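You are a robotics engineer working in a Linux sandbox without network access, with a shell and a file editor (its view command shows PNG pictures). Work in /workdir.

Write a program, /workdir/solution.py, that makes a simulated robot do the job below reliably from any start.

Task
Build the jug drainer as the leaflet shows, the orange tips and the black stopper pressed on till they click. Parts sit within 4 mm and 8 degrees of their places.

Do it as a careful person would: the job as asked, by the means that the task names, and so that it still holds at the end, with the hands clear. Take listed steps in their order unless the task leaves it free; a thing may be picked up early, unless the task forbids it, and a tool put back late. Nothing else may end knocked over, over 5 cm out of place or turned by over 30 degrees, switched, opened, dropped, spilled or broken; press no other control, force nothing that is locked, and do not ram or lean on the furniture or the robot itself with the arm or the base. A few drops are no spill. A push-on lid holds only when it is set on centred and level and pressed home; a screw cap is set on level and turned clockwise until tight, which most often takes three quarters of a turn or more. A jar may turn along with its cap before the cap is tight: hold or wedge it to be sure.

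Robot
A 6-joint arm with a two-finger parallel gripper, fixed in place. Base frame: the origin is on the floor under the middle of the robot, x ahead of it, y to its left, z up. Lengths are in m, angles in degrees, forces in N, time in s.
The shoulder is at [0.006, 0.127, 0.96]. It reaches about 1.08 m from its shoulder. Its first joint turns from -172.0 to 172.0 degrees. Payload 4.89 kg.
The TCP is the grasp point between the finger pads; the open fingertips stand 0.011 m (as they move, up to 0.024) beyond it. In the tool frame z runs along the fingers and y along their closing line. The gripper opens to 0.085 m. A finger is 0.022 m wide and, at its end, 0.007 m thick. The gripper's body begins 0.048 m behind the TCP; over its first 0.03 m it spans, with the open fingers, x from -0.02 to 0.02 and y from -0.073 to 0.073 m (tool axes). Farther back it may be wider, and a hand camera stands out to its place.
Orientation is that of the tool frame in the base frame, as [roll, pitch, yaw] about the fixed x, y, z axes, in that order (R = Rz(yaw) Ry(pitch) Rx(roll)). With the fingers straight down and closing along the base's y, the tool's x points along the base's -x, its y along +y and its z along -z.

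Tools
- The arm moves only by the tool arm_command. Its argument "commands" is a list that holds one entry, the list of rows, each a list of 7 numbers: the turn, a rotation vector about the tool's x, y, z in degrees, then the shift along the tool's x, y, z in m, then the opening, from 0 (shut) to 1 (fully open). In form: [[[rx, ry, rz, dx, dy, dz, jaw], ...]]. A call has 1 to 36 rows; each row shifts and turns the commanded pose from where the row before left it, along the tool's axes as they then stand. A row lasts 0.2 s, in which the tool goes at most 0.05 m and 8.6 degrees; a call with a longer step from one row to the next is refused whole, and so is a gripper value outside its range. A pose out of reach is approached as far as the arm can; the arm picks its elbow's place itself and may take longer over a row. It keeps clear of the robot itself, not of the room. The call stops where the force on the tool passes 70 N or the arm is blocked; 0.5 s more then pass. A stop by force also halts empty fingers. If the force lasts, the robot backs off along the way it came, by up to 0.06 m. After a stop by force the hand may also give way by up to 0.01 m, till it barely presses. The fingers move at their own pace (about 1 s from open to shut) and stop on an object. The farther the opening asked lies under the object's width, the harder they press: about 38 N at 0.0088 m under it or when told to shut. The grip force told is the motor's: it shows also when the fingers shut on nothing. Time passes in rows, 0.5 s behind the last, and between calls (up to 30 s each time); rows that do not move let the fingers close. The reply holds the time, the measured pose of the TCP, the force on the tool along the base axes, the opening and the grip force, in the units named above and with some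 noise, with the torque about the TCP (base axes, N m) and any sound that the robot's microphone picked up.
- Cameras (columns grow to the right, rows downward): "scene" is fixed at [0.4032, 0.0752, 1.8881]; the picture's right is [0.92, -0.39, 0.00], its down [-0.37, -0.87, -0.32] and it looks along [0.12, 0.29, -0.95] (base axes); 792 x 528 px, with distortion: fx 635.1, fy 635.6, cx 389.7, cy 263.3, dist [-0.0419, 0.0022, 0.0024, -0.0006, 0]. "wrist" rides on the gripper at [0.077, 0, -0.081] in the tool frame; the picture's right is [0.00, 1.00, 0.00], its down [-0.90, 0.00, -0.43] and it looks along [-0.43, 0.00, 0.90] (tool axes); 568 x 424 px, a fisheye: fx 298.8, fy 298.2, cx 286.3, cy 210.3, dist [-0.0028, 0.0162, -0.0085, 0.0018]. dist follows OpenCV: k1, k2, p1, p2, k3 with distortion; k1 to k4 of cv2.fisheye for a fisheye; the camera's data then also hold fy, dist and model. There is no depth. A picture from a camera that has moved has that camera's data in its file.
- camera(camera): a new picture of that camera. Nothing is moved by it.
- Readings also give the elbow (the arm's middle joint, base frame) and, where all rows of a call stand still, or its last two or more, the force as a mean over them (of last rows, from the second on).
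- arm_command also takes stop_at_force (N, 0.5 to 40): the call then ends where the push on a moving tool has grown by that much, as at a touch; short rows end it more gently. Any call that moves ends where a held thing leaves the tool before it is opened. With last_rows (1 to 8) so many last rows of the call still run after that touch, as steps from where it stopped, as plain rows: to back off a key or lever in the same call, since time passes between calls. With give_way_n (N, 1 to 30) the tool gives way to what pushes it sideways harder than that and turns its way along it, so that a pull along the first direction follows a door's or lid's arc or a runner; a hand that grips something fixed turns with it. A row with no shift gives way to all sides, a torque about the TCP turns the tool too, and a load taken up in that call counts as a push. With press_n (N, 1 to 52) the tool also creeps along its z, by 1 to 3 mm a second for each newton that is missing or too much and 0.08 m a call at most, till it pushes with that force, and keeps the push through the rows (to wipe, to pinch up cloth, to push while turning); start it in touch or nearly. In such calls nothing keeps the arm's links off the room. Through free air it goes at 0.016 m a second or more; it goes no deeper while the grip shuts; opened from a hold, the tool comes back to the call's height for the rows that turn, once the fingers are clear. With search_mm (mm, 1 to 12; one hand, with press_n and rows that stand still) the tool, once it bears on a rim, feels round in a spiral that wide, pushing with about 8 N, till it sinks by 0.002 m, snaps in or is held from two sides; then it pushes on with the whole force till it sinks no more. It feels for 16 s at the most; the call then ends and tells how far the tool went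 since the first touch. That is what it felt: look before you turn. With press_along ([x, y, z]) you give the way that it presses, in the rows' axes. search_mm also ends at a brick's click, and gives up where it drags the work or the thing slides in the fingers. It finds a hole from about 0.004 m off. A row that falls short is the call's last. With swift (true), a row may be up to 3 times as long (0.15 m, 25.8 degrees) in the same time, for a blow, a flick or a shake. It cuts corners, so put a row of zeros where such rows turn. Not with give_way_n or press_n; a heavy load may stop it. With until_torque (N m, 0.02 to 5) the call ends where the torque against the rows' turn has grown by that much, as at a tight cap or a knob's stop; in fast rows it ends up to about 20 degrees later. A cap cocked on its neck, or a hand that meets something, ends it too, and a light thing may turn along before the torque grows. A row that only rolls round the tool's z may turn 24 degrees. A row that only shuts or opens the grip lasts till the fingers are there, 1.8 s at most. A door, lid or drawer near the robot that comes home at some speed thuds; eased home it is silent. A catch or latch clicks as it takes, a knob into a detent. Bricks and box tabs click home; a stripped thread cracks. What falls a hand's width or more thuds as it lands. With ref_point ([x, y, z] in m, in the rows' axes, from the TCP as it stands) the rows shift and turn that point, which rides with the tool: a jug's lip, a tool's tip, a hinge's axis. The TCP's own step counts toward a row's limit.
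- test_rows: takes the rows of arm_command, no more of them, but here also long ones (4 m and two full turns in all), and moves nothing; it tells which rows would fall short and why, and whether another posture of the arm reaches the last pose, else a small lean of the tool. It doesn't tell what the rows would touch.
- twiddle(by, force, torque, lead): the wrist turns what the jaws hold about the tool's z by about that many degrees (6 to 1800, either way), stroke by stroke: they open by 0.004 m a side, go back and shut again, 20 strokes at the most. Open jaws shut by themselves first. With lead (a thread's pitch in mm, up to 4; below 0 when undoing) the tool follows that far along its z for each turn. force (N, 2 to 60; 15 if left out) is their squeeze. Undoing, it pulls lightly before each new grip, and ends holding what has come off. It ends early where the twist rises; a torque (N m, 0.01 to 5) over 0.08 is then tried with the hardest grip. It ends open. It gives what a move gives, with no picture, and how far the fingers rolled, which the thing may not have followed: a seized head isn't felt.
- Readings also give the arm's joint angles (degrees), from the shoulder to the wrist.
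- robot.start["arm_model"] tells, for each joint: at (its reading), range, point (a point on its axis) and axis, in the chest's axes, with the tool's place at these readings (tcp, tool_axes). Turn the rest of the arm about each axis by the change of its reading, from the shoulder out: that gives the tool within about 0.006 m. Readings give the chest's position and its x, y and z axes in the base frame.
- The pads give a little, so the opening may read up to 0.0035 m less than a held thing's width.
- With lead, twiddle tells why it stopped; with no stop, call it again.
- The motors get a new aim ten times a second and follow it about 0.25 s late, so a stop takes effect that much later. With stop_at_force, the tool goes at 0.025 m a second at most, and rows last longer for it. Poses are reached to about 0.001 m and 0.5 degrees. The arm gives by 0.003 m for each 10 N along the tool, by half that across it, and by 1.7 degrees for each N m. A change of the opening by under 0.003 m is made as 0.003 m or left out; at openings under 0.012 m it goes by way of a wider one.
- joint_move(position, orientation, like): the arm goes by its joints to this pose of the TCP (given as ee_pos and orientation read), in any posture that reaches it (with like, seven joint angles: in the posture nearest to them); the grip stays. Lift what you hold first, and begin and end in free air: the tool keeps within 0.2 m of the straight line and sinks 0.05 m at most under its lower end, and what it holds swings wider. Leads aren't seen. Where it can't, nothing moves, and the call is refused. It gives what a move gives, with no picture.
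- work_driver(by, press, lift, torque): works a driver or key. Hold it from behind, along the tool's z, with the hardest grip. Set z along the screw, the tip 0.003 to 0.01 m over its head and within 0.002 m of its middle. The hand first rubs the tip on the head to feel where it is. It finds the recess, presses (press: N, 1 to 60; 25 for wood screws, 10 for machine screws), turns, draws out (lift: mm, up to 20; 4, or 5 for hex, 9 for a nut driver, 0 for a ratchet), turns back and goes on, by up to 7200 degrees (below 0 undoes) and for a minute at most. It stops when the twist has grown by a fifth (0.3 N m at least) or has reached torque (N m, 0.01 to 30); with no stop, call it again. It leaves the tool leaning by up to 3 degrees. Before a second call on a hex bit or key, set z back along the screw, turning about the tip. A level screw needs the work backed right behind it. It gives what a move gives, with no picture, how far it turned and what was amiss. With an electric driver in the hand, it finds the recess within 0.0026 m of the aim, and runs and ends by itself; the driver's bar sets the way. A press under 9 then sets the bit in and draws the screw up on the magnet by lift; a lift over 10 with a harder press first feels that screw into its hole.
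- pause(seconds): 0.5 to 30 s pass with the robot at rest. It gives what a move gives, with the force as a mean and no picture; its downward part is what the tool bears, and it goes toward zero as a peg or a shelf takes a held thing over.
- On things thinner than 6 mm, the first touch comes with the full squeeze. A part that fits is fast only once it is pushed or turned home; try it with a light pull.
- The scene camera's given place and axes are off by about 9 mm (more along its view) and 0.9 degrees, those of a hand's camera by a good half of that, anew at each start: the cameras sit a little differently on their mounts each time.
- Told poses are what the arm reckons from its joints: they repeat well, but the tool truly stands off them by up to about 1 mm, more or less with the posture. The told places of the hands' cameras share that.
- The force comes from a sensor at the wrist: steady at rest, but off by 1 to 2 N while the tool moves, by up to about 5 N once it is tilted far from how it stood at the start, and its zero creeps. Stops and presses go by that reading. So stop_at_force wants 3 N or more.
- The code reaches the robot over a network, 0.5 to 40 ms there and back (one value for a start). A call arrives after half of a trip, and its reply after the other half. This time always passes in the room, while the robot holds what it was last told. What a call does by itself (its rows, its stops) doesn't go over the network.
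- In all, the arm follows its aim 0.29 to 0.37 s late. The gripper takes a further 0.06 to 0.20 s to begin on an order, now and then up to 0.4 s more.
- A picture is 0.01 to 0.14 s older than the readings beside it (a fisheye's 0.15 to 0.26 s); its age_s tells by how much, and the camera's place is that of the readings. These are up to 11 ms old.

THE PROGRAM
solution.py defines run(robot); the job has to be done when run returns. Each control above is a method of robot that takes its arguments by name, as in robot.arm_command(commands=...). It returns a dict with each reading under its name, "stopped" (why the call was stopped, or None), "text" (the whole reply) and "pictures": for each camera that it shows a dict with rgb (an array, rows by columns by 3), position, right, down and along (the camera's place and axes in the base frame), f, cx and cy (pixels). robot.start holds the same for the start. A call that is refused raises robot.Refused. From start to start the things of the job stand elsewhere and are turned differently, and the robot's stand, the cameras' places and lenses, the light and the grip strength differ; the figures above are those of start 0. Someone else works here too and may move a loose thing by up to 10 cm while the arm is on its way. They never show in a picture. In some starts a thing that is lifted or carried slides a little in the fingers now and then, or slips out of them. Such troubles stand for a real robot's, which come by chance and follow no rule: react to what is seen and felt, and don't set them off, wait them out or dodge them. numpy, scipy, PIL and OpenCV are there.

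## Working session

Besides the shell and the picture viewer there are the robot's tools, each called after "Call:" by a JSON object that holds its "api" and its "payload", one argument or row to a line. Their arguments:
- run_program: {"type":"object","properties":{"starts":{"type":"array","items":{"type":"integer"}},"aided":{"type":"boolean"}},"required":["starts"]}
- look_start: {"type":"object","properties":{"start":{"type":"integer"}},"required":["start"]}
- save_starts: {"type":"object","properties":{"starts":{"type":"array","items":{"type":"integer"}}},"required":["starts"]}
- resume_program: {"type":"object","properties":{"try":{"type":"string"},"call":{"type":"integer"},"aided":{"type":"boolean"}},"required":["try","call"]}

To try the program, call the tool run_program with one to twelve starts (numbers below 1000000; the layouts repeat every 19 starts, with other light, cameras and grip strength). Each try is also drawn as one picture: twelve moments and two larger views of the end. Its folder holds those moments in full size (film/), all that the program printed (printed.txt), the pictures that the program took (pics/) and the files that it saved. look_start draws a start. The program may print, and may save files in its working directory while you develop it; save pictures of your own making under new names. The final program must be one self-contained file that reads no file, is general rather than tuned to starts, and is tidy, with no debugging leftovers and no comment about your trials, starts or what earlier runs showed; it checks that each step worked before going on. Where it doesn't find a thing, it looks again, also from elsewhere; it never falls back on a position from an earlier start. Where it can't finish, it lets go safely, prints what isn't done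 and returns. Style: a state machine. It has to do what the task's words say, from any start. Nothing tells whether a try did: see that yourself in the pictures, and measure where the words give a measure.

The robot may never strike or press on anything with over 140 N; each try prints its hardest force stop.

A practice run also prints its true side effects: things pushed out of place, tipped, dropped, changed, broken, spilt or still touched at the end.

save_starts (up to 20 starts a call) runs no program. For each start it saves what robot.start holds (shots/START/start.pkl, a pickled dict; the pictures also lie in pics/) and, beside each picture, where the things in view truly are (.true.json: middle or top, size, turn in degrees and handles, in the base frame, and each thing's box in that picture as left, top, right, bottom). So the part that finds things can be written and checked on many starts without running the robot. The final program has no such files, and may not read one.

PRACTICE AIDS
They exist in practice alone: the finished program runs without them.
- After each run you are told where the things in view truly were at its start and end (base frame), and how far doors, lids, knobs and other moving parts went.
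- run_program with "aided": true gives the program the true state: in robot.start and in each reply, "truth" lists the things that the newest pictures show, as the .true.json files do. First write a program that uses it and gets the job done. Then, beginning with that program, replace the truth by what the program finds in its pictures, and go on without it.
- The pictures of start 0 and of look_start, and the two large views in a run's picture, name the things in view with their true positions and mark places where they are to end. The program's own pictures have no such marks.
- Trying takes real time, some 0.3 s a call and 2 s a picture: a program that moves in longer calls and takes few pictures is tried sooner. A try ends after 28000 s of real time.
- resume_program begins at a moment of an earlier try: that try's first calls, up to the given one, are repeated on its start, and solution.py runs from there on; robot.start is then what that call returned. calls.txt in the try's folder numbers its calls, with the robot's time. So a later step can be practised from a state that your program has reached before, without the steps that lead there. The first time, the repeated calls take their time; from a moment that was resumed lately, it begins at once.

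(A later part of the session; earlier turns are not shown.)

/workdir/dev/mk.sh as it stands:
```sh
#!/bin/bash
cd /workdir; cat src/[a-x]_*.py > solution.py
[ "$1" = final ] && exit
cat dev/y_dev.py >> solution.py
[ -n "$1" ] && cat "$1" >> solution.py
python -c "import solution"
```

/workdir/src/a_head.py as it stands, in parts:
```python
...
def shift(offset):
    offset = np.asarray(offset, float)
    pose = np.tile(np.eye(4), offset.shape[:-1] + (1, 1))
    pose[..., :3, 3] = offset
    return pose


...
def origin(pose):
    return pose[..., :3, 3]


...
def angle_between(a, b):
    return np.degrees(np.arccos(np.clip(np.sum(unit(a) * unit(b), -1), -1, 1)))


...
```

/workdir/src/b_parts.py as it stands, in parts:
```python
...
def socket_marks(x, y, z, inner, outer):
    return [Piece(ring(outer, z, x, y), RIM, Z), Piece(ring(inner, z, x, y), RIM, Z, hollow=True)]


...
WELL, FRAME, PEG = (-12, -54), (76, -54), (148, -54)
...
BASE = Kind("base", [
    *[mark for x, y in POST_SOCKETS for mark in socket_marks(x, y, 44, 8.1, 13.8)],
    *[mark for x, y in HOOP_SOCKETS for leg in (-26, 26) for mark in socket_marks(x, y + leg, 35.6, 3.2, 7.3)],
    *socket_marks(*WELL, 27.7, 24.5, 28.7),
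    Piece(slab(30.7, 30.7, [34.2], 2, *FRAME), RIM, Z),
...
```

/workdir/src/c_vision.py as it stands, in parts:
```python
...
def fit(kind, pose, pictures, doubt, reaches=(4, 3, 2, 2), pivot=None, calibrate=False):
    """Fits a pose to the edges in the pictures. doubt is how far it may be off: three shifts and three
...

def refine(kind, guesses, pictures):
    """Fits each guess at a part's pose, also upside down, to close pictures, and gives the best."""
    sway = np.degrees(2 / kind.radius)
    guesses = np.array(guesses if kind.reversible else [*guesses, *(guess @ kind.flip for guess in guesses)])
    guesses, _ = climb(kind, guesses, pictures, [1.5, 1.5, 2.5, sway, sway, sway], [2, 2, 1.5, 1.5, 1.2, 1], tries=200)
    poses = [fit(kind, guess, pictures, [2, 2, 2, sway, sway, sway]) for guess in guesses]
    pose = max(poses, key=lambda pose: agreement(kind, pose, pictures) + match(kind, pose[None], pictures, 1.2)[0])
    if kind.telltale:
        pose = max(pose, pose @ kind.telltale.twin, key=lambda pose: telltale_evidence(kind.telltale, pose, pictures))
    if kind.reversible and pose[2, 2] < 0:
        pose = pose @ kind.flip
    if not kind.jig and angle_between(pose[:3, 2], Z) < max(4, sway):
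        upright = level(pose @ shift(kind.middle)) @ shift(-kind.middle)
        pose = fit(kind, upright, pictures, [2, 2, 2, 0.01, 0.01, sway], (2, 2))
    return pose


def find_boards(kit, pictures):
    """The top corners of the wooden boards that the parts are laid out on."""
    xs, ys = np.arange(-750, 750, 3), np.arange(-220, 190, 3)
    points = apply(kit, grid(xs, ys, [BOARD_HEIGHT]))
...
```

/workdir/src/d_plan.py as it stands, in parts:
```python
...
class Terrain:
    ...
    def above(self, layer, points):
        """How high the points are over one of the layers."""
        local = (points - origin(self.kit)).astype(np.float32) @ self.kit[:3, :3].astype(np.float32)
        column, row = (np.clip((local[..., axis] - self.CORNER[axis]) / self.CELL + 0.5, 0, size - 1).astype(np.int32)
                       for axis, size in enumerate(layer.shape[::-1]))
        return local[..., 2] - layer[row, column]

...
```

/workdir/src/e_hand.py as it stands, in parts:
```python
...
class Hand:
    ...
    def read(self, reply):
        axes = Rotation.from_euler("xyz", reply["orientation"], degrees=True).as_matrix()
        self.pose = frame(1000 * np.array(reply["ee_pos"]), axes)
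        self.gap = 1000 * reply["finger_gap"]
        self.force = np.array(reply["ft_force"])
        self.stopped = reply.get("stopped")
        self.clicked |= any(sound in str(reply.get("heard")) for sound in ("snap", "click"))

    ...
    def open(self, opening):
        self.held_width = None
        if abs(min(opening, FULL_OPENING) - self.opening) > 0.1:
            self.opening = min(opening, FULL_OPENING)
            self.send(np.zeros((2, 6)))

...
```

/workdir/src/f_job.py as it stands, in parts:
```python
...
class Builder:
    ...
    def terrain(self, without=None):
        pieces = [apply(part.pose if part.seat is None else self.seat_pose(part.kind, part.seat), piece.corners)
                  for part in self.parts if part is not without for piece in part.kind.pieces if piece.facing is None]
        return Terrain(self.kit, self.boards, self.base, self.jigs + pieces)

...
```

```bash
cd /workdir; cat src/f_job.py
```

```text
# ---------------------------------------------------------------- the job

@dataclass(eq=False)
class Part:
    """A part that has been seen: its last known pose, and the number of its seat once it is built in."""
    kind: Kind
    pose: np.ndarray
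    seat: int = None

    @property
    def middle(self):
        return apply(self.pose, self.kind.middle)

    @property
    def tilt(self):
        tilt = angle_between(self.pose[:3, 2], Z)
        return min(tilt, 180 - tilt) if self.kind.reversible else tilt


class Builder:
    """The state machine. Each state is a method that returns the next one, or None at the end.

    find_base > calibrate > survey > choose > locate > pick > carry > align > insert > verify > choose ...
    A part that cannot go straight to its seat passes through set_down and is located anew; one that
    has not clicked passes through press_home. A slip leads to recover, a blocked arm to back_off.
    When no step is left, inspect looks the drainer over; give_up ends a job that cannot be finished.
    """
    MOST_ATTEMPTS = 14
    USUAL_TABLE_HEIGHT = 710

    def __init__(self, robot):
        self.robot = robot
        self.hand = Hand(robot)
        self.home = self.hand.pose
        self.base = self.kit = None
        self.boards, self.jigs, self.parts, self.empty_places, self.shunned = [], [], [], [], []
        self.kind = self.seat = self.part = self.plan = None
        self.attempts = self.surveys = self.inspections = self.insertions = 0

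    def run(self):
        state = self.find_base
        while state:
            try:
                state = state()
            except Slipped:
                state = self.recover
            except (Blocked, self.robot.Refused):
                state = self.back_off

    # ------------------------------------------------------------ what is known

    def terrain(self, without=None):
        pieces = [apply(part.pose if part.seat is None else self.seat_pose(part.kind, part.seat), piece.corners)
                  for part in self.parts if part is not without for piece in part.kind.pieces if piece.facing is None]
        return Terrain(self.kit, self.boards, self.base, self.jigs + pieces)

    def open_steps(self):
        built = {(part.kind, part.seat) for part in self.parts}
        return [(kind, seat) for kind in LEAFLET_ORDER for seat in range(len(kind.seats)) if (kind, seat) not in built]

    def seat_pose(self, kind, seat):
        return self.base @ shift(kind.seats[seat])

    def is_new(self, candidate):
        """Is this neither another known part, nor a jig, nor at a place that has proved empty?"""
        taken = [(part.middle, max(18, 0.6 * part.kind.radius) if part.kind is candidate.kind else 12)
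                 for part in self.parts if part is not self.part]
        taken += [(jig.mean(0), 14) for jig in self.jigs] + [(place, 8) for place in self.empty_places]
        return all(distance(candidate.middle, place) > radius for place, radius in taken)

    def candidates(self, kind, pictures, spots, tilts):
        """The parts of this kind that the pictures show and that are not known yet, the surest first."""
        found = (Part(kind, pose) for score, pose in search(kind, pictures, spots, tilts) if score > kind.least_score)
        return (part for part in found if self.is_new(part))

    def spots_near(self, point, radius):
        offsets = grid(*[np.arange(-radius, radius + 1, 3)] * 2)
        return self.terrain().spots(apply(inverse(self.kit), point)[:2] + offsets[distance(offsets, 0) <= radius])

    # ------------------------------------------------------------ looking

    def look_at(self, target, reach, heading=0, lean=0, side=0):
        """Takes a picture of a point from about this distance and direction, as near as the arm can get."""
        terrain = self.terrain()
        changes = grid([0, -30, 30], [0, -12, 12, 24, 36], [0, -10, 10, -20, 20], [1, 1.15, 1.35, 1.6, 2])
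        turns = (turn(Z, bearing(self.kit[:3, 1]) + heading + changes[:, 0]) @ turn(Y, 180)
                 @ turn(X, side + changes[:, 2]) @ turn(Y, -lean - changes[:, 1]))
        poses = shift(target) @ turns @ shift(-CAMERA - reach * changes[:, 3:] * unit(np.array([-0.2, 0, 1])))
        cost = (abs(changes[:, :3]) / (40, 20, 15)).sum(1) + 4 * np.log(changes[:, 3]) + strain(poses, 40)
        cost += np.maximum(30 - terrain.headroom(poses, FULL_OPENING), 0) / 2
        self.hand.travel(poses[cost.argmin()], terrain, margin=25)
        self.hand.open(FULL_OPENING)
        return self.hand.look()

    def look_closely(self, part, reach=170):
        return [self.look_at(part.middle, reach + part.kind.radius, lean=15, side=side) for side in (-18, 18)]

    def rise_clear(self):
        self.hand.rise(max(origin(self.kit)[2] + 220 - origin(self.hand.aim)[2], 0))

    def adopt_base(self, pose):
        self.base = level(pose)
        away = self.base[:3, 1] @ (origin(self.base) - SHOULDER) > 0
        self.kit = self.base if away else self.base @ turn(Z, 180)

    # ------------------------------------------------------------ states: finding the kit

    def find_base(self):
        hand = self.hand
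        spots = grid(np.arange(-300, 1000, 16), np.arange(-1000, 1000, 16), [self.USUAL_TABLE_HEIGHT])
        spots = spots[abs(distance(spots[:, :2], 0) - 700) < 350]
        for swing in (0, 35, -35, 70, -70):
            hand.move(shift(100 * Z) @ turn(Z, swing) @ self.home)
            guesses = [(*search(TRAY, [picture], spots, [0], step=16)[0], origin(picture.camera))
                       for picture in (hand.look("scene"), hand.look())]
            for score, pose, eye in sorted(guesses, key=lambda guess: -guess[0]):
                if score < TRAY.least_score:
                    break
                ray = origin(pose) - eye
                self.adopt_base(shift(ray / ray[2] * (self.USUAL_TABLE_HEIGHT - origin(pose)[2])) @ pose)
                pictures = [self.look_at(origin(self.base), 430, side=side) for side in (-15, 15)]
                near = origin(self.base) + grid(*[np.arange(-100, 101, 10)] * 2, np.arange(-60, 61, 20))
                score, pose = search(TRAY, pictures, near, [0], step=8)[0]
                if score > TRAY.least_score + 0.2:
                    self.adopt_base(pose)
                    hand.white = np.mean([picture.white for picture in pictures], 0)
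                    return self.calibrate
        return self.give_up

    def calibrate(self):
        """Fits the camera's mount together with the base, and finds which way round the base stands."""
        pictures = [self.look_at(apply(self.kit, (0, -10, FLOOR)), 260, *direction)
                    for direction in ((0, -25, 0), (80, -15, 15), (0, 10, 0), (-80, -15, -15))]
        tray = fit(TRAY, self.base, pictures, [9, 9, 9, 0.01, 0.01, 3], (16, 12, 8, 6, 4), calibrate=True)
        ways = tray @ turn(Z, [0, 180])
        ways, scores = climb(BASE, ways, pictures, [2, 2, 2, 0, 0, 0.3], [2, 2, 1.5, 1.5])
        base = fit(BASE, ways[scores.argmax()], pictures, [5, 5, 5, 0.01, 0.01, 1], (6, 4, 3, 2, 2, 2), calibrate=True)
        if match(BASE, base[None], pictures, 1.5)[0] < BASE.least_score:
            return self.give_up
        self.hand.mount = inverse(pictures[0].told) @ pictures[0].camera
        self.adopt_base(base)
        return self.survey

    def survey(self):
        """Scans the table for the boards and the loose parts: at first for all, later for the kind at hand."""
        first = self.kind is None
        lean, stagger = ((0, 0), (-15, 60), (12, -40))[self.surveys % 3]
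        self.surveys += 1
        self.rise_clear()
        pictures = [self.look_at(apply(self.kit, (x + stagger, -35, 0)), 330, lean=lean) for x in range(-480, 600, 118)]
        self.boards = find_boards(self.kit, pictures)
        self.parts = [part for part in self.parts if part.seat is not None or part.kind is not self.kind]
        self.part = None
        spots = self.terrain().spots(grid(np.arange(-660, 720, 3), np.arange(-210, 160 if first else 250, 3)))
        for kind in LEAFLET_ORDER if first else [self.kind]:
            wanted = sum(step[0] is kind for step in self.open_steps())
            for _, part in zip(range(wanted), self.candidates(kind, pictures, spots, [0] if first else kind.rests)):
                self.parts.append(part)
                if first and kind.jig:
                    foot = level(part.pose)
                    foot[2, 3] = origin(self.kit)[2] + BOARD_HEIGHT
                    self.jigs.append(apply(foot, slab(*kind.jig[:2], [0, kind.jig[2]])))
        self.empty_places = []
        return self.choose

    # ------------------------------------------------------------ states: building in one part

    def choose(self):
        """Takes up the leaflet's next step, with the nearest loose part of its kind."""
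        steps = self.open_steps()
        if not steps:
            return self.inspect
        if steps[0] != (self.kind, self.seat):
            self.kind, self.seat = steps[0]
            self.attempts, self.shunned, self.empty_places, self.part = 0, [], [], None
        self.attempts += 1
        if self.attempts > self.MOST_ATTEMPTS:
            return self.give_up
        loose = [part for part in self.parts if part.kind is self.kind and part.seat is None]
        if not loose:
            self.attempts += 2
            return self.survey
        if self.part not in loose:
            self.part = min(loose, key=lambda part: distance(part.middle, origin(self.base)))
        return self.locate

    def locate(self):
        """Measures the part from close by, and finds which way up it is."""
        part, kind = self.part, self.kind
        pictures = self.look_closely(part)
        if distance(part.middle[:2], origin(self.seat_pose(kind, self.seat))[:2]) < 12 and self.sits(part, self.seat, pictures):
            return self.press_home if kind.clicks else self.verify
        spots = self.spots_near(part.middle, 12)
        spots = np.vstack([spots, spots * (1, 1, 0) + apply(part.pose, kind.corners)[:, 2].min() * Z])
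        guesses = [next(self.candidates(kind, pictures, spots, [tilt]), None) for tilt in kind.rests]
        pose = refine(kind, [part.pose] + [guess.pose for guess in guesses if guess], pictures)
        if match(kind, pose[None], pictures, 1.5)[0] > kind.least_score and self.is_new(Part(kind, pose)):
            part.pose = pose
            return self.pick
        self.empty_places.append(part.middle)
        return self.seek

    def seek(self):
        """Looks for the part round about its last place."""
        place = self.part.middle * (1, 1, 0) + origin(self.kit) * Z
        self.rise_clear()
        pictures = [self.look_at(place, 310, lean=lean, side=side) for lean, side in ((5, -20), (-18, 0), (5, 20))]
        self.parts.remove(self.part)
        spots = self.spots_near(place, 170)
        spots = np.vstack([spots, spots[spots[:, 2] > origin(self.kit)[2] + 15] + 13 * Z])
        self.part = next(self.candidates(self.kind, pictures, spots, self.kind.rests), None)
        if self.part is None:
            return self.survey
        self.parts.append(self.part)
        return self.choose

    def free_place(self, terrain):
        """A point on the bare table beside the kit, with room round it."""
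        places = apply(self.kit, grid(np.arange(480, 700, 10), [-40, -20, 0], [0]))
        around = places[:, None] + lathe((0, 0), (40, 0), (70, 0), (100, 0))
        crowding = (terrain.above(terrain.heights, around) < -1).sum(1)
        return places[(crowding + distance(places, origin(self.kit)) / 100).argmin()]

    def make_plan(self, terrain):
        """A plan that builds the part in, or else one that sets it down nearer to upright."""
        kind, part = self.kind, self.part
        direct = None
        if kind.jig or part.tilt < 45:
            ends = alike(kind, shift(kind.let_go * Z) @ self.seat_pose(kind, self.seat))
            direct = plan_move(kind, part.pose, ends, 0, terrain, True, self.shunned)
            if direct and direct.cost < 7:
                return direct
        tilts = [tilt for tilt in (*kind.rests, *kind.topples_upright) if tilt <= 100 and (tilt > 0 or not kind.jig)]
        lying = np.array([attitudes(kind, tilt, np.inf)[0] for tilt in tilts])
        ends = shift(self.free_place(terrain) + Z) @ turn(Z, np.arange(0, 360, 30))[:, None] @ lying
        penalties = np.tile([3 if tilt < 45 else 10 for tilt in tilts], 12)
        detour = plan_move(kind, part.pose, ends.reshape(-1, 4, 4), penalties, terrain, False, self.shunned)
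        return min((plan for plan in (direct, detour) if plan), key=lambda plan: plan.cost, default=None)

    def pick(self):
        hand, part, kind = self.hand, self.part, self.kind
        terrain = self.terrain(without=part)
        self.plan = plan = self.make_plan(terrain)
        if plan is None:
            return self.seek
        hand.travel(shift(55 * Z) @ plan.start @ plan.grip, self.terrain(), margin=25)
        picture = hand.look()
        pose = fit(kind, plan.start, [picture], [1.5, 1.5, 0.2, 0.3, 0.3, 0.5], (4, 3, 2))
        if match(kind, pose[None], [picture], 1.5)[0] < 0.6 * kind.least_score:
            return self.choose
        tool = pose @ plan.grip
        self.shunned.append(tool)
        hand.open(plan.width + SPARE_OPENING)
        hand.move(shift(28 * Z) @ tool)
        if hand.move(tool, 3, touch=5):
            if origin(hand.pose)[2] > origin(tool)[2] + 4:
                raise Blocked
            hand.rise(0.7 + fingertip(plan.width) - fingertip(hand.gap))
        if not hand.take(plan.width):
            hand.open(plan.width + SPARE_OPENING)
            raise Blocked
        self.shunned.pop()
        self.insertions = 0
        plan.grip = shift((origin(hand.pose) - origin(tool))[2] * pose[2, :3]) @ plan.grip
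        hand.rise(20, 10)
        return self.carry if plan.final else self.set_down

    def carry_to(self, pose):
        load = apply(inverse(self.plan.grip), self.kind.surface)
        self.hand.travel(pose @ self.plan.grip, self.terrain(without=self.part), load, margin=22)

    def carry(self):
        self.carry_to(shift((self.kind.entry - self.kind.let_go + 14) * Z) @ self.plan.end)
        return self.align

    def align(self):
        """Measures the base and how the part sits in the fingers, and brings the part over its seat."""
        hand, kind, plan = self.hand, self.kind, self.plan
        for _ in range(3):
            picture = hand.look()
            base = level(fit(BASE, self.base, [picture], [1, 1, 0.01, 0.01, 0.01, 0.1]))
            plan.end, self.base = base @ inverse(self.base) @ plan.end, base
            sideways = unit(hand.pose[:3, 1] * (1, 1, 0))
            pivot = frame(apply(hand.pose, 10 * Z), np.c_[np.cross(sideways, Z), sideways, Z])
            slips = grid([-2, 0, 2], [0], np.arange(-15, 4, 1.5), [0], np.arange(-12, 12.1, 1), [0])
            poses = pivot @ nudge(slips) @ inverse(pivot) @ hand.pose @ inverse(plan.grip)
            scores = match(kind, poses, [picture], 1.5) - distance(slips / (60, 1, 300, 1, 200, 1), 0)
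            pose = fit(kind, poses[scores.argmax()], [picture], [0.7, 0.2, 2, 0.3, 1.5, 0.5], (3, 2, 2), pivot)
            plan.grip = inverse(pose) @ hand.pose
            goal = shift((kind.entry - kind.let_go + 6) * Z) @ plan.end
            miss = distance(apply(pose, kind.corners)[:, :2], apply(goal, kind.corners)[:, :2]).max()
            hand.move(goal @ plan.grip, 10)
            if miss < 2:
                break
        return self.insert

    def insert(self):
        """Lowers the part till it touches, feels for its seat if it is not in, and lets go."""
        hand, kind, plan = self.hand, self.kind, self.plan
        goal = plan.end @ plan.grip
        hand.move(shift(-4 * Z) @ goal, 3 if kind.entry > 30 else 2, touch=5)
        if kind.clicks:
            hand.press(26, search_mm=3)
        elif origin(hand.pose)[2] > origin(goal)[2] + 3:
            hand.press(10, search_mm=4)
        if origin(hand.pose)[2] > origin(goal)[2] + max(kind.entry - kind.let_go - 3, 4) and not hand.clicked:
            self.insertions += 1
            hand.rise(14, 10)
            if self.insertions < 3:
                return self.align
            plan.end, plan.final = plan.start, False
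            return self.set_down
        self.part.pose = self.seat_pose(kind, self.seat)
        self.release()
        return self.press_home if kind.clicks and not hand.clicked else self.verify

    def release(self):
        self.hand.open(self.plan.width + SPARE_OPENING)
        self.hand.aim = self.hand.pose
        self.hand.rise(50)

    def press_home(self):
        """Presses the part on from above with the shut fingers."""
        hand, terrain = self.hand, self.terrain(without=self.part)
        top = apply(self.part.pose, 2 * self.kind.middle) + fingertip(0) * Z
        tools = shift(top) @ turn(Z, np.arange(0, 360, 30)) @ turn(Y, 180)
        tool = tools[terrain.cost(tools, 0).argmin()]
        hand.travel(shift(22 * Z) @ tool, self.terrain(), margin=20)
        hand.open(0)
        if hand.move(shift(-3 * Z) @ tool, 2, touch=5):
            hand.press(38)
        hand.rise(40)
        return self.verify

    def set_down(self):
        self.carry_to(shift(30 * Z) @ self.plan.end)
        self.hand.move(shift(-4 * Z) @ self.plan.end @ self.plan.grip, 2, touch=4)
        self.part.pose = self.plan.end
        self.release()
        if self.insertions == 0:
            return self.choose
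        self.rise_clear()
        return self.find_base

    def sits(self, part, seat, pictures):
        """Measures a part near a seat, and tells whether it sits in it."""
        kind, wanted = part.kind, self.seat_pose(part.kind, seat)
        poses = shift(np.arange(0, kind.entry + 6, 2)[:, None] * Z) @ wanted
        best = poses[(match(kind.exposed, poses, pictures, 1.5) - np.arange(len(poses)) / 200).argmax()]
        pose = fit(kind.exposed, best, pictures, [1.5, 1.5, 1.5, 1, 1, 1])
        if match(kind.exposed, pose[None], pictures, 1.5)[0] < 0.7 * kind.least_score:
            return False
        part.pose = pose
        return distance(part.middle, apply(wanted, kind.middle)) < 3.5 and part.tilt < 6

    def verify(self):
        if self.sits(self.part, self.seat, self.look_closely(self.part)):
            self.part.seat = self.seat
        return self.choose

    # ------------------------------------------------------------ states: trouble and the end

    def recover(self):
        """A part has slipped out: lets it come to rest, and looks for it where it fell."""
        self.part.pose = self.hand.pose @ inverse(self.plan.grip)
        self.hand.open(self.plan.width + SPARE_OPENING)
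        self.robot.pause(seconds=2)
        self.hand.rise(50)
        return self.seek

    def back_off(self):
        self.attempts += 1
        if self.attempts > self.MOST_ATTEMPTS or self.base is None:
            return self.give_up
        self.hand.rise(45, 10)
        if self.hand.held_width:
            return self.carry if self.plan.final else self.set_down
        return self.choose

    def inspect(self):
        """Looks the drainer over with the hand clear of it; what is not in its place is taken up again."""
        self.inspections += 1
        pictures = [self.look_at(apply(self.kit, (x, -10, 60)), 290, lean=lean, side=side)
                    for x, lean, side in ((-90, 15, 15), (0, -10, 0), (90, 15, -15))]
        for part in self.parts:
            if not self.sits(part, part.seat, pictures) and self.inspections < 2:
                part.seat = None
        if self.open_steps():
            return self.choose
        print("The jug drainer is built.")

    def give_up(self):
        """Puts back what is in the hand, draws the hand away and tells what is left to do."""
        try:
            if self.hand.held_width:
                self.plan.end, self.insertions = self.plan.start, 0
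                self.set_down()
            if self.kit is not None:
                self.rise_clear()
        except (Slipped, Blocked, self.robot.Refused):
            self.hand.open(FULL_OPENING)
        print("Not done:", ", ".join(f"{kind.name} {seat + 1}" for kind, seat in self.open_steps()))


def run(robot):
    Builder(robot).run()
```

```bash
cd /workdir; cat dev/y_dev.py dev/tv.py dev/show.py dev/mont.py dev/h_survey.py; ls runs 2>/dev/null | head -50; ls /workdir/*/ -d
```

```text
# ======================= dev harness
import pickle as _pk, time as _tm, traceback as _tb
np.set_printoptions(precision=1,suppress=True,linewidth=200)
_LOG=[];_OUT=[];_B=[None];_ST=['']
def say(*a): _OUT.append(' '.join(str(x) for x in a))
class _Proxy:
    def __init__(s,r): s.r=r;s.start=r.start;s.Refused=r.Refused;s.last=r.start;s.n=0
    def __getattr__(s,name):
        f=getattr(s.r,name)
        def g(**k):
            s.n+=1
            try: o=f(**k)
            except s.r.Refused as e: say('   REFUSED',e);raise
            if 'ee_pos' in o: s.last=o
            if name=='camera':
                b=_B[0];c=dict(o['pictures'][k['camera']]);c['png']=cv2.imencode('.png',c.pop('rgb'))[1]
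                _LOG.append(dict(tag=_ST[0],call=s.n,cam=c,tool=b.hand.pose,gap=b.hand.gap,truth=o.get('truth'),mount=b.hand.mount,white=b.hand.white,base=b.base,kind=b.kind and b.kind.name,seat=b.seat,pose=b.part and b.part.pose,grip=b.plan and b.plan.grip,keys=list(o)))
            x={a:v for a,v in o.items() if a in('heard','stopped') and v or a.startswith('the tool')}
            if x or 'press_n' in k: say('   >',s.n,{a:v for a,v in k.items() if a!='commands'},str(x)[:230],o.get('ft_force'),'z %.1f'%(1000*o['ee_pos'][2]) if 'ee_pos' in o else '')
            return o
        return g
def _where(b,T,k):
    return '%s tilt %.0f'%(apply(inverse(b.kit)@T,k.middle),angle_between(T[:3,2],Z))
def _truth(b,kind,near):
    names={'post':'jug post','collar':'splash collar','orange tip':'post tip','hoop':'lid hoop','stopper':'drain stopper','divider':'holder divider'}
    c=[t for l in _LOG[-2:] for t in l['truth'] or [] if t['name']==names.get(kind.name,kind.name)]
    if not c: return ''
    t=min(c,key=lambda t:distance(np.array(t['centre'])*1000,near));return 'ERR %s true tilt %d'%(near-np.array(t['centre'])*1000,t['tilt'])
def _wrap(name):
    f=getattr(Builder,name)
    def g(b):
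        _ST[0]=name;r=b.robot;t=_tm.process_time();say('%s call %d t=%.0f %s %s'%(name.upper(),r.n,r.last['clock'],b.kind.name if b.kind else '',b.seat))
        try: nxt=f(b)
        except (Slipped,Blocked) as e: say('   EXC',type(e).__name__,'err',origin(b.hand.pose),_tb.extract_tb(e.__traceback__)[1].line[:70]);raise
        if name in('locate','verify','seek') and b.part: say('  ',_where(b,b.part.pose,b.kind),_truth(b,b.kind,b.part.middle),'seat',b.part.seat)
        if name=='calibrate': say('   mount',origin(b.hand.mount),rotation_vector(np.eye(4),b.hand.mount),'base',origin(b.base))
        if name=='survey':
            for p in b.parts: say('    ',p.kind.name,_where(b,p.pose,p.kind))
        if name=='pick' and b.plan:
            p=b.plan;say('   plan cost %.1f final %s w %s lean %.0f->%.0f gap %.1f'%(p.cost,p.final,p.width,angle_between((p.start@p.grip)[:3,2],-Z),angle_between((p.end@p.grip)[:3,2],-Z),b.hand.gap),origin(p.grip));b._g=p.grip
        if name=='align': d=inverse(b._g)@b.plan.grip;say('   slip',origin(d),rotation_vector(np.eye(4),d),'goal z %.1f'%origin(b.plan.end@b.plan.grip)[2])
        if _tm.process_time()-t>3: say('   cpu %.0f'%(_tm.process_time()-t))
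        return _HOOK(b,name,nxt)
    setattr(Builder,name,g)
for _n in('find_base calibrate survey choose locate seek pick carry align insert press_home set_down verify recover back_off inspect give_up').split(): _wrap(_n)
_move=Hand.move
def _m(h,goal,pace=40.,touch=None):
    r=_move(h,goal,pace,touch);e=origin(h.pose)-origin(goal)
    if not r and distance(e,0)>1.3: say('   lag',e,pace)
    return r
Hand.move=_m
def _HOOK(b,name,nxt): return nxt
def run(robot):
    r=_Proxy(robot);b=_B[0]=Builder(r)
    try: b.run()
    except Exception: say(_tb.format_exc());print(_tb.format_exc()[-600:])
    finally:
        _pk.dump(_LOG,open('log.pkl','wb'));open('o.txt','w').write('\n'.join(_OUT))
import sys,pickle,glob,time
sys.path.insert(0,'/workdir/dev')
from mont import mont
from show import L
for f in sorted(glob.glob('/workdir/src/[a-x]_*.py')): exec(compile(open(f).read(),f,'exec'))
np.set_printoptions(precision=2,suppress=True,linewidth=200)
NAMES={'jug post':POST,'splash collar':COLLAR,'post tip':TIP,'lid hoop':HOOP,'drain stopper':STOPPER,'drain disc':DISC,'spoon holder':HOLDER,'holder divider':DIVIDER}
RUNS=['009_start%d'%k for k in(3,4,5,7,8,10,11,12,13,14,15,19)]+['008_start%d'%k for k in(1,2,9,18)]+['007_start6']
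def toolof(l): return frame(l['p']*1000,l['R'])
class Run:
    def __init__(s,name):
        s.log=L(name);s.name=name;B,yaw=s.log[0]['base'];s.base=shift(B*1000)@turn(Z,yaw);k=s.log[0]['cal']
        s.mount=shift(k[:3])@turn(-k[3:6])
        s.white=np.median([Picture(l['cam'],s.mount,None,toolof(l),l['gap']*1000).white for l in s.log[1:5]],0)
    def pic(s,l): return Picture(l['cam'],s.mount,s.white,toolof(l),l['gap']*1000)
    def tagged(s,t): return [l for l in s.log if l['tag']==t]
def truepose(t):
    k=NAMES[t['name']];return k,shift(np.array(t['centre'])*1000)@turn(Z,t['yaw'])@shift(-k.middle)
def draw(p,items,box=60,scale=3,at=None):
    im=np.clip(p.rgb[:,:,::-1]*215,0,255).astype(np.uint8);im[p.valid==0]=im[p.valid==0]//2+np.uint8([0,0,60])
    P=[p.project(apply(T,k.outline(origin(inverse(T)@p.camera),int(max(60,2*k.radius)))[0])) for k,T in items]
    o=np.zeros(2,int)
    if box:
        m=((P[0].min(0)+P[0].max(0))/2 if at is None else p.project(at)).astype(int);o=np.clip(m,box,np.array(im.shape[1::-1])-box)-box;im=im[o[1]:o[1]+2*box,o[0]:o[0]+2*box]
    im=cv2.resize(im,None,fx=scale,fy=scale,interpolation=cv2.INTER_CUBIC)
    for px in P:
        for q in (px-o+.5)*scale-.5:
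            if abs(q).max()<5000: cv2.circle(im,(int(q[0]*16),int(q[1]*16)),12,(255,0,255),-1,cv2.LINE_AA,4)
    return im
class Run2:
    def __init__(s,name):
        s.log=L(name);s.name=name;l=[l for l in s.log if l['tag']=='survey'][0];s.mount=l['mount'];s.white=l['white'];s.base=l['base']
        s.truth0={}
    def shot(s,l): c=dict(l['cam']);c['rgb']=cv2.imdecode(c['png'],1);return c
    def pic(s,l): return Picture(s.shot(l),s.mount,s.white,l['tool'],l['gap'])
    def tagged(s,t,kind=None): return [l for l in s.log if l['tag']==t and (kind is None or l['kind']==kind)]
    def builder(s):
        b=Builder.__new__(Builder);b.boards,b.jigs,b.parts,b.empty_places,b.shunned=[],[],[],[],[];b.part=None;b.adopt_base(s.base);return b
KINDS={k.name:k for k in LEAFLET_ORDER}
import sys,pickle,glob,numpy as np,cv2
sys.path.insert(0,'/workdir/dev')
from mont import mont
def L(run): return pickle.load(open(glob.glob(f'/workdir/runs/*_start{run}/log.pkl')[-1] if isinstance(run,int) else f'/workdir/runs/{run}/log.pkl','rb'))
def ims(log,tag): return [l['cam']['rgb'][:,:,::-1] for l in log if l['tag']==tag]
import cv2,numpy as np,sys
def mont(files,out,cols=2,scale=1.0,gain=False):
    ims=[]
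    for f in files:
        im=cv2.imread(f) if isinstance(f,str) else f
        if gain: im=np.clip(im*(230/np.percentile(im,99)),0,255).astype(np.uint8)
        if scale!=1: im=cv2.resize(im,None,fx=scale,fy=scale,interpolation=cv2.INTER_AREA if scale<1 else cv2.INTER_CUBIC)
        ims.append(im)
    h=max(i.shape[0] for i in ims);w=max(i.shape[1] for i in ims)
    rows=(len(ims)+cols-1)//cols
    M=np.zeros((rows*h,cols*w,3),np.uint8)
    for k,i in enumerate(ims):
        M[k//cols*h:k//cols*h+i.shape[0],k%cols*w:k%cols*w+i.shape[1]]=i
    cv2.imwrite(out,M)
def _HOOK(b,name,nxt):
    if name=='survey':
        _ST[0]='close'
        for p in b.parts:
            if p.kind in(STOPPER,DISC,HOLDER,DIVIDER) or p is [q for q in b.parts if q.kind is p.kind][0]:
                b.kind=p.kind;b.part=p;b.look_closely(p)
        return None
    return nxt
002_start1
003_start0
004_start0
005_start0
006_start0
007_start6
008_start1
008_start18
008_start2
008_start9
009_start10
009_start11
009_start12
009_start13
009_start14
009_start15
009_start19
009_start3
009_start4
009_start5
009_start7
009_start8
010_start0
010_start3
011_start3
/workdir/__pycache__/
/workdir/dev/
/workdir/pics/
/workdir/runs/
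/workdir/shots/
/workdir/src/
/workdir/start0/
/workdir/view/
```

```bash
cd /workdir; cat runs/011_start3/o.txt | head -50; python - <<'E'
import json,glob
for f in sorted(glob.glob('shots/3/*true.json')+glob.glob('shots/3/pics/*true.json'))[:2]:
    for t in json.load(open(f)) if isinstance(json.load(open(f)),list) else json.load(open(f)).get('things',[]):
        print({k:v for k,v in t.items() if k not in('box',)})
E
```

```text
FIND_BASE call 0 t=0  None
CALIBRATE call 7 t=8  None
   mount [ 5.1 -0.9  2.2] [ 0.2 -0.4 -0.1] base [372.7 435.3 708.8]
SURVEY call 15 t=24  None
     collar [-375.2   35.1   14.9] tilt 11
     collar [-459.    54.4   16.5] tilt 11
     collar [-292.3   14.5   16.2] tilt 9
     orange tip [-392.6  -37.4   21. ] tilt 4
     orange tip [-308.9  -57.4   22.3] tilt 5
     orange tip [-476.5  -17.3   20.2] tilt 4
     spoon holder [251.7  43.   41.3] tilt 1
     post [-443.5  123.5   84. ] tilt 0
     post [-276.    82.    77.8] tilt 2
     post [-359.8  100.8   88.3] tilt 3
     divider [341.4  32.9  54. ] tilt 4
     hoop [231.5 -62.2  56.7] tilt 2
     hoop [287.1 -67.8  56.5] tilt 3
     hoop [350.2 -72.7  57.7] tilt 2
     stopper [561.   23.8  10.3] tilt 8
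     drain disc [435.  160.   10.9] tilt 28
   cpu 23
   lag [0.5 1.2 1.2] 40.0
   lag [0.2 0.9 1.3] 25
   lag [ 0.8  1.7 -0.3] 40.0
   lag [ 1.   1.4 -0.3] 40.0
   lag [ 0.7  0.7 -1.1] 40.0
   lag [ 0.9  1.  -0.8] 40.0{'name': 'jug drainer base', 'centre': [0.373, 0.435, 0.732], 'size': [0.36, 0.2, 0.044], 'yaw': -40.0, 'tilt': 0, 'foot_top_z': [0.71, 0.754]}
{'name': 'jug post', 'centre': [0.109, 0.812, 0.794], 'size': [0.016, 0.016, 0.15], 'yaw': -143.0, 'tilt': 0, 'foot_top_z': [0.719, 0.869]}
{'name': 'splash collar', 'centre': [0.053, 0.77, 0.724], 'size': [0.052, 0.052, 0.01], 'yaw': -143.0, 'tilt': 0, 'foot_top_z': [0.719, 0.729]}
{'name': 'lid hoop', 'centre': [0.594, 0.156, 0.764], 'size': [0.012, 0.06, 0.091], 'yaw': 135.0, 'tilt': 0, 'foot_top_z': [0.719, 0.81]}
{'name': 'jug post', 'centre': [0.161, 0.743, 0.794], 'size': [0.016, 0.016, 0.15], 'yaw': -143.0, 'tilt': 0, 'foot_top_z': [0.719, 0.869]}
{'name': 'splash collar', 'centre': [0.105, 0.701, 0.724], 'size': [0.052, 0.052, 0.01], 'yaw': -143.0, 'tilt': 0, 'foot_top_z': [0.719, 0.729]}
{'name': 'lid hoop', 'centre': [0.552, 0.198, 0.764], 'size': [0.012, 0.06, 0.091], 'yaw': 135.0, 'tilt': 0, 'foot_top_z': [0.719, 0.81]}
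{'name': 'jug post', 'centre': [0.213, 0.675, 0.794], 'size': [0.016, 0.016, 0.15], 'yaw': -143.0, 'tilt': 0, 'foot_top_z': [0.719, 0.869]}
{'name': 'splash collar', 'centre': [0.157, 0.633, 0.724], 'size': [0.052, 0.052, 0.01], 'yaw': -143.0, 'tilt': 0, 'foot_top_z': [0.719, 0.729]}
{'name': 'lid hoop', 'centre': [0.509, 0.24, 0.764], 'size': [0.012, 0.06, 0.091], 'yaw': 135.0, 'tilt': 0, 'foot_top_z': [0.719, 0.81]}
{'name': 'drain disc', 'centre': [0.687, 0.067, 0.728], 'size': [0.048, 0.048, 0.026], 'yaw': 177.0, 'tilt': 13, 'foot_top_z': [0.707, 0.748]}
{'name': 'spoon holder', 'centre': [0.593, 0.307, 0.754], 'size': [0.052, 0.052, 0.07], 'yaw': 45.0, 'tilt': 0, 'foot_top_z': [0.719, 0.789]}
{'name': 'holder divider', 'centre': [0.657, 0.243, 0.764], 'size': [0.004, 0.045, 0.09], 'yaw': 135.0, 'tilt': 3, 'foot_top_z': [0.719, 0.809]}
{'name': 'post tip', 'centre': [-0.006, 0.725, 0.73], 'size': [0.024, 0.024, 0.022], 'yaw': -143.0, 'tilt': 0, 'foot_top_z': [0.719, 0.741]}
{'name': 'post tip', 'centre': [0.046, 0.657, 0.73], 'size': [0.024, 0.024, 0.022], 'yaw': -143.0, 'tilt': 0, 'foot_top_z': [0.719, 0.741]}
{'name': 'post tip', 'centre': [0.098, 0.588, 0.73], 'size': [0.024, 0.024, 0.022], 'yaw': -143.0, 'tilt': 0, 'foot_top_z': [0.719, 0.741]}
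{'name': 'jug drainer base', 'centre': [0.373, 0.435, 0.732], 'size': [0.36, 0.2, 0.044], 'yaw': -40.0, 'tilt': 0, 'foot_top_z': [0.71, 0.754]}
{'name': 'jug post', 'centre': [0.109, 0.812, 0.794], 'size': [0.016, 0.016, 0.15], 'yaw': -143.0, 'tilt': 0, 'foot_top_z': [0.719, 0.869]}
{'name': 'splash collar', 'centre': [0.053, 0.77, 0.724], 'size': [0.052, 0.052, 0.01], 'yaw': -143.0, 'tilt': 0, 'foot_top_z': [0.719, 0.729]}
{'name': 'lid hoop', 'centre': [0.594, 0.156, 0.764], 'size': [0.012, 0.06, 0.091], 'yaw': 135.0, 'tilt': 0, 'foot_top_z': [0.719, 0.81]}
{'name': 'jug post', 'centre': [0.161, 0.743, 0.794], 'size': [0.016, 0.016, 0.15], 'yaw': -143.0, 'tilt': 0, 'foot_top_z': [0.719, 0.869]}
{'name': 'splash collar', 'centre': [0.105, 0.701, 0.724], 'size': [0.052, 0.052, 0.01], 'yaw': -143.0, 'tilt': 0, 'foot_top_z': [0.719, 0.729]}
{'name': 'lid hoop', 'centre': [0.552, 0.198, 0.764], 'size': [0.012, 0.06, 0.091], 'yaw': 135.0, 'tilt': 0, 'foot_top_z': [0.719, 0.81]}
{'name': 'jug post', 'centre': [0.213, 0.675, 0.794], 'size': [0.016, 0.016, 0.15], 'yaw': -143.0, 'tilt': 0, 'foot_top_z': [0.719, 0.869]}
{'name': 'splash collar', 'centre': [0.157, 0.633, 0.724], 'size': [0.052, 0.052, 0.01], 'yaw': -143.0, 'tilt': 0, 'foot_top_z': [0.719, 0.729]}
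{'name': 'lid hoop', 'centre': [0.509, 0.24, 0.764], 'size': [0.012, 0.06, 0.091], 'yaw': 135.0, 'tilt': 0, 'foot_top_z': [0.719, 0.81]}
{'name': 'drain disc', 'centre': [0.687, 0.067, 0.728], 'size': [0.048, 0.048, 0.026], 'yaw': 177.0, 'tilt': 13, 'foot_top_z': [0.707, 0.748]}
{'name': 'spoon holder', 'centre': [0.593, 0.307, 0.754], 'size': [0.052, 0.052, 0.07], 'yaw': 45.0, 'tilt': 0, 'foot_top_z': [0.719, 0.789]}
{'name': 'holder divider', 'centre': [0.657, 0.243, 0.764], 'size': [0.004, 0.045, 0.09], 'yaw': 135.0, 'tilt': 3, 'foot_top_z': [0.719, 0.809]}
{'name': 'post tip', 'centre': [-0.006, 0.725, 0.73], 'size': [0.024, 0.024, 0.022], 'yaw': -143.0, 'tilt': 0, 'foot_top_z': [0.719, 0.741]}
{'name': 'post tip', 'centre': [0.046, 0.657, 0.73], 'size': [0.024, 0.024, 0.022], 'yaw': -143.0, 'tilt': 0, 'foot_top_z': [0.719, 0.741]}
{'name': 'post tip', 'centre': [0.098, 0.588, 0.73], 'size': [0.024, 0.024, 0.022], 'yaw': -143.0, 'tilt': 0, 'foot_top_z': [0.719, 0.741]}
```

```bash
cd /workdir; python - <<'E'
import re
p='src/b_parts.py';s=open(p).read()
s=s.replace("socket_marks(x, y, 44, 8.1, 13.8)","socket_marks(x, y, 43.2, 8.1, 13.8)").replace("socket_marks(x, y + leg, 35.6, 3.2, 7.3)","socket_marks(x, y + leg, 34.6, 3.2, 7.3)")
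s=s.replace("socket_marks(*WELL, 27.7, 24.5, 28.7)","socket_marks(*WELL, 26.7, 24.5, 28.7)").replace("[34.2]","[33.2]")
open(p,'w').write(s)
p='src/c_vision.py';s=open(p).read()
s=s.replace('''def refine(kind, guesses, pictures):
    """Fits each guess at a part's pose, also upside down, to close pictures, and gives the best."""''','''def refine(kind, guesses, pictures, terrain):
    """Fits each guess at a part's pose, also upside down, to close pictures, and gives the best."""''')
s=s.replace('''        pose = fit(kind, upright, pictures, [2, 2, 2, 0.01, 0.01, sway], (2, 2))
    return pose
''','''        pose = fit(kind, upright, pictures, [2, 2, 2, 0.01, 0.01, sway], (2, 2))
    hover = terrain.above(terrain.ground, origin(pose))
    if angle_between(pose[:3, 2], Z) < 8 and abs(hover) < 6:
        lean = sway if kind.jig else 0.01
        pose = fit(kind, shift(-hover * Z) @ pose, pictures, [2, 2, 0.05, lean, lean, sway], (3, 2, 2))
    return pose
''')
open(p,'w').write(s)
p='src/f_job.py';s=open(p).read()
s=s.replace("for guess in guesses if guess], pictures)","for guess in guesses if guess], pictures, self.terrain())")
open(p,'w').write(s)
E
dev/mk.sh && echo ok
```

```text
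ok
```

Call:
{"api": "run_program", "payload": {
  "starts": [3,5,6,9],
  "aided": true
}}

```text
start 3: the program ran to its end; ended at 362 s after 209 calls; force stops 0; side effects: none; picture: runs/012_start3/film.png
truly, at the start (base frame, m): jug drainer base middle [0.373, 0.435, 0.732], turned -40.0 degrees; jug post middle [0.109, 0.812, 0.794], turned -143.0 degrees; splash collar middle [0.053, 0.77, 0.724], turned -143.0 degrees; lid hoop middle [0.594, 0.156, 0.764], turned 135.0 degrees; jug post middle [0.161, 0.743, 0.794], turned -143.0 degrees; splash collar middle [0.105, 0.701, 0.724], turned -143.0 degrees; lid hoop middle [0.552, 0.198, 0.764], turned 135.0 degrees; jug post middle [0.213, 0.675, 0.794], turned -143.0 degrees; splash collar middle [0.157, 0.633, 0.724], turned -143.0 degrees; lid hoop middle [0.509, 0.24, 0.764], turned 135.0 degrees; drain disc middle [0.687, 0.067, 0.728], turned 177.0 degrees; spoon holder middle [0.593, 0.307, 0.754], turned 45.0 degrees; holder divider middle [0.657, 0.243, 0.764], turned 135.0 degrees; post tip middle [-0.006, 0.725, 0.73], turned -143.0 degrees; post tip middle [0.046, 0.657, 0.73], turned -143.0 degrees; post tip middle [0.098, 0.588, 0.73], turned -143.0 degrees
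truly, at the end (base frame, m): jug drainer base middle [0.372, 0.435, 0.732], turned -40.0 degrees; jug post middle [0.109, 0.812, 0.794], turned -143.0 degrees; splash collar middle [0.053, 0.77, 0.724], turned -143.0 degrees; lid hoop middle [0.594, 0.156, 0.764], turned 135.0 degrees; jug post middle [0.161, 0.743, 0.794], turned -143.0 degrees; splash collar middle [0.105, 0.701, 0.724], turned -143.0 degrees; lid hoop middle [0.552, 0.198, 0.764], turned 135.0 degrees; jug post middle [0.507, 0.501, 0.733], turned 103.0 degrees; splash collar middle [0.157, 0.633, 0.724], turned -143.0 degrees; lid hoop middle [0.509, 0.24, 0.764], turned 135.0 degrees; drain disc middle [0.687, 0.067, 0.728], turned 177.0 degrees; spoon holder middle [0.593, 0.307, 0.754], turned 45.0 degrees; holder divider middle [0.657, 0.243, 0.764], turned 135.0 degrees; post tip middle [-0.006, 0.725, 0.73], turned -143.0 degrees; post tip middle [0.046, 0.657, 0.73], turned -143.0 degrees; post tip middle [0.098, 0.588, 0.73], turned -143.0 degrees
Not done: post 1, post 2, post 3, collar 1, collar 2, collar 3, orange tip 1, orange tip 2, orange tip 3, hoop 1, hoop 2, hoop 3, stopper 1, drain disc 1, spoon holder 1, divider 1

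start 5: the program ran to its end; ended at 519 s after 270 calls; force stops 0; side effects: none; picture: runs/012_start5/film.png
truly, at the start (base frame, m): jug drainer base middle [0.424, 0.492, 0.732], turned -45.0 degrees; jug post middle [0.143, 0.828, 0.794], turned -130.0 degrees; splash collar middle [0.098, 0.774, 0.724], turned -130.0 degrees; lid hoop middle [0.626, 0.181, 0.764], turned 124.0 degrees; jug post middle [0.209, 0.772, 0.794], turned -130.0 degrees; splash collar middle [0.164, 0.719, 0.724], turned -130.0 degrees; lid hoop middle [0.593, 0.231, 0.764], turned 124.0 degrees; jug post middle [0.275, 0.717, 0.794], turned -130.0 degrees; splash collar middle [0.23, 0.664, 0.724], turned -130.0 degrees; lid hoop middle [0.56, 0.281, 0.764], turned 124.0 degrees; drain disc middle [0.718, 0.112, 0.732], turned 120.0 degrees; spoon holder middle [0.654, 0.33, 0.754], turned 34.0 degrees; holder divider middle [0.705, 0.254, 0.764], turned 124.0 degrees; post tip middle [0.05, 0.717, 0.73], turned -130.0 degrees; post tip middle [0.116, 0.662, 0.73], turned -130.0 degrees; post tip middle [0.182, 0.607, 0.73], turned -130.0 degrees
truly, at the end (base frame, m): jug drainer base middle [0.424, 0.492, 0.732], turned -45.0 degrees; jug post middle [0.483, 0.659, 0.73], turned -85.0 degrees; splash collar middle [0.101, 0.778, 0.724], turned -130.0 degrees; lid hoop middle [0.626, 0.181, 0.764], turned 124.0 degrees; jug post middle [0.456, 0.523, 0.805], turned -106.0 degrees; splash collar middle [0.167, 0.723, 0.724], turned -130.0 degrees; lid hoop middle [0.593, 0.231, 0.764], turned 124.0 degrees; jug post middle [0.539, 0.44, 0.805], turned -125.0 degrees; splash collar middle [0.233, 0.668, 0.724], turned -130.0 degrees; lid hoop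 middle [0.56, 0.281, 0.764], turned 124.0 degrees; drain disc middle [0.718, 0.112, 0.732], turned 120.0 degrees; spoon holder middle [0.654, 0.33, 0.754], turned 34.0 degrees; holder divider middle [0.705, 0.254, 0.764], turned 124.0 degrees; post tip middle [0.053, 0.721, 0.73], turned -130.0 degrees; post tip middle [0.119, 0.666, 0.73], turned -130.0 degrees; post tip middle [0.185, 0.611, 0.73], turned -130.0 degrees
Not done: post 3, collar 1, collar 2, collar 3, orange tip 1, orange tip 2, orange tip 3, hoop 1, hoop 2, hoop 3, stopper 1, drain disc 1, spoon holder 1, divider 1

start 6: the program ran to its end; ended at 356 s after 197 calls; force stops 0; side effects: none; picture: runs/012_start6/film.png
truly, at the start (base frame, m): jug drainer base middle [0.418, 0.493, 0.732], turned -44.0 degrees; jug post middle [0.138, 0.86, 0.794], turned -135.0 degrees; splash collar middle [0.089, 0.81, 0.724], turned -135.0 degrees; lid hoop middle [0.629, 0.191, 0.764], turned 135.0 degrees; jug post middle [0.2, 0.8, 0.794], turned -135.0 degrees; splash collar middle [0.15, 0.75, 0.724], turned -135.0 degrees; lid hoop middle [0.587, 0.233, 0.764], turned 135.0 degrees; jug post middle [0.261, 0.74, 0.794], turned -135.0 degrees; splash collar middle [0.212, 0.69, 0.724], turned -135.0 degrees; lid hoop middle [0.544, 0.276, 0.764], turned 135.0 degrees; drain disc middle [0.687, 0.116, 0.732], turned -168.0 degrees; spoon holder middle [0.628, 0.342, 0.754], turned 45.0 degrees; holder divider middle [0.692, 0.278, 0.764], turned 135.0 degrees; post tip middle [0.037, 0.757, 0.73], turned -135.0 degrees; post tip middle [0.099, 0.697, 0.73], turned -135.0 degrees; post tip middle [0.16, 0.637, 0.73], turned -135.0 degrees
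truly, at the end (base frame, m): jug drainer base middle [0.418, 0.493, 0.732], turned -44.0 degrees; jug post middle [0.138, 0.86, 0.794], turned -135.0 degrees; splash collar middle [0.089, 0.81, 0.724], turned -135.0 degrees; lid hoop middle [0.629, 0.191, 0.764], turned 135.0 degrees; jug post middle [0.2, 0.8, 0.794], turned -135.0 degrees; splash collar middle [0.151, 0.75, 0.724], turned -135.0 degrees; lid hoop middle [0.587, 0.233, 0.764], turned 135.0 degrees; jug post middle [0.608, 0.504, 0.733], turned 127.0 degrees; lid hoop middle [0.544, 0.276, 0.764], turned 135.0 degrees; drain disc middle [0.687, 0.116, 0.732], turned -168.0 degrees; spoon holder middle [0.628, 0.342, 0.754], turned 45.0 degrees; holder divider middle [0.692, 0.278, 0.764], turned 135.0 degrees; post tip middle [0.037, 0.757, 0.73], turned -135.0 degrees; post tip middle [0.099, 0.697, 0.73], turned -135.0 degrees; drain stopper middle [0.713, 0.206, 0.728], turned 115.0 degrees; hoop board middle [0.651, 0.24, 0.722], turned 45.0 degrees
Not done: post 1, post 2, post 3, collar 1, collar 2, collar 3, orange tip 1, orange tip 2, orange tip 3, hoop 1, hoop 2, hoop 3, stopper 1, drain disc 1, spoon holder 1, divider 1

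start 9: the program ran to its end; ended at 357 s after 184 calls; force stops 0; side effects: none; picture: runs/012_start9/film.png
truly, at the start (base frame, m): jug drainer base middle [0.502, 0.573, 0.732], turned -45.0 degrees; jug post middle [0.215, 0.912, 0.794], turned -137.0 degrees; splash collar middle [0.164, 0.864, 0.724], turned -137.0 degrees; lid hoop middle [0.692, 0.253, 0.764], turned 138.0 degrees; jug post middle [0.274, 0.85, 0.794], turned -137.0 degrees; splash collar middle [0.223, 0.802, 0.724], turned -137.0 degrees; lid hoop middle [0.647, 0.293, 0.764], turned 138.0 degrees; jug post middle [0.333, 0.787, 0.794], turned -137.0 degrees; splash collar middle [0.282, 0.739, 0.724], turned -137.0 degrees; lid hoop middle [0.603, 0.334, 0.764], turned 138.0 degrees; drain disc middle [0.937, 0.192, 0.723], turned -165.0 degrees; spoon holder middle [0.683, 0.404, 0.754], turned 48.0 degrees; holder divider middle [0.75, 0.343, 0.764], turned 138.0 degrees; post tip middle [0.11, 0.814, 0.73], turned -137.0 degrees; post tip middle [0.169, 0.751, 0.73], turned -137.0 degrees; post tip middle [0.228, 0.688, 0.73], turned -137.0 degrees
truly, at the end (base frame, m): jug drainer base middle [0.502, 0.573, 0.732], turned -45.0 degrees; jug post middle [0.217, 0.916, 0.794], turned -137.0 degrees; splash collar middle [0.166, 0.867, 0.724], turned -137.0 degrees; lid hoop middle [0.692, 0.253, 0.764], turned 138.0 degrees; jug post middle [0.276, 0.853, 0.794], turned -137.0 degrees; splash collar middle [0.225, 0.805, 0.724], turned -137.0 degrees; lid hoop middle [0.647, 0.293, 0.764], turned 138.0 degrees; jug post middle [0.653, 0.596, 0.738], turned 137.0 degrees; splash collar middle [0.284, 0.742, 0.724], turned -137.0 degrees; lid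 hoop middle [0.603, 0.334, 0.764], turned 138.0 degrees; drain disc middle [0.937, 0.192, 0.723], turned -165.0 degrees; spoon holder middle [0.683, 0.404, 0.754], turned 48.0 degrees; holder divider middle [0.75, 0.343, 0.764], turned 138.0 degrees; post tip middle [0.113, 0.817, 0.73], turned -137.0 degrees; post tip middle [0.172, 0.754, 0.73], turned -137.0 degrees; post tip middle [0.231, 0.692, 0.73], turned -137.0 degrees
Not done: post 1, post 2, post 3, collar 1, collar 2, collar 3, orange tip 1, orange tip 2, orange tip 3, hoop 1, hoop 2, hoop 3, stopper 1, drain disc 1, spoon holder 1, divider 1
```

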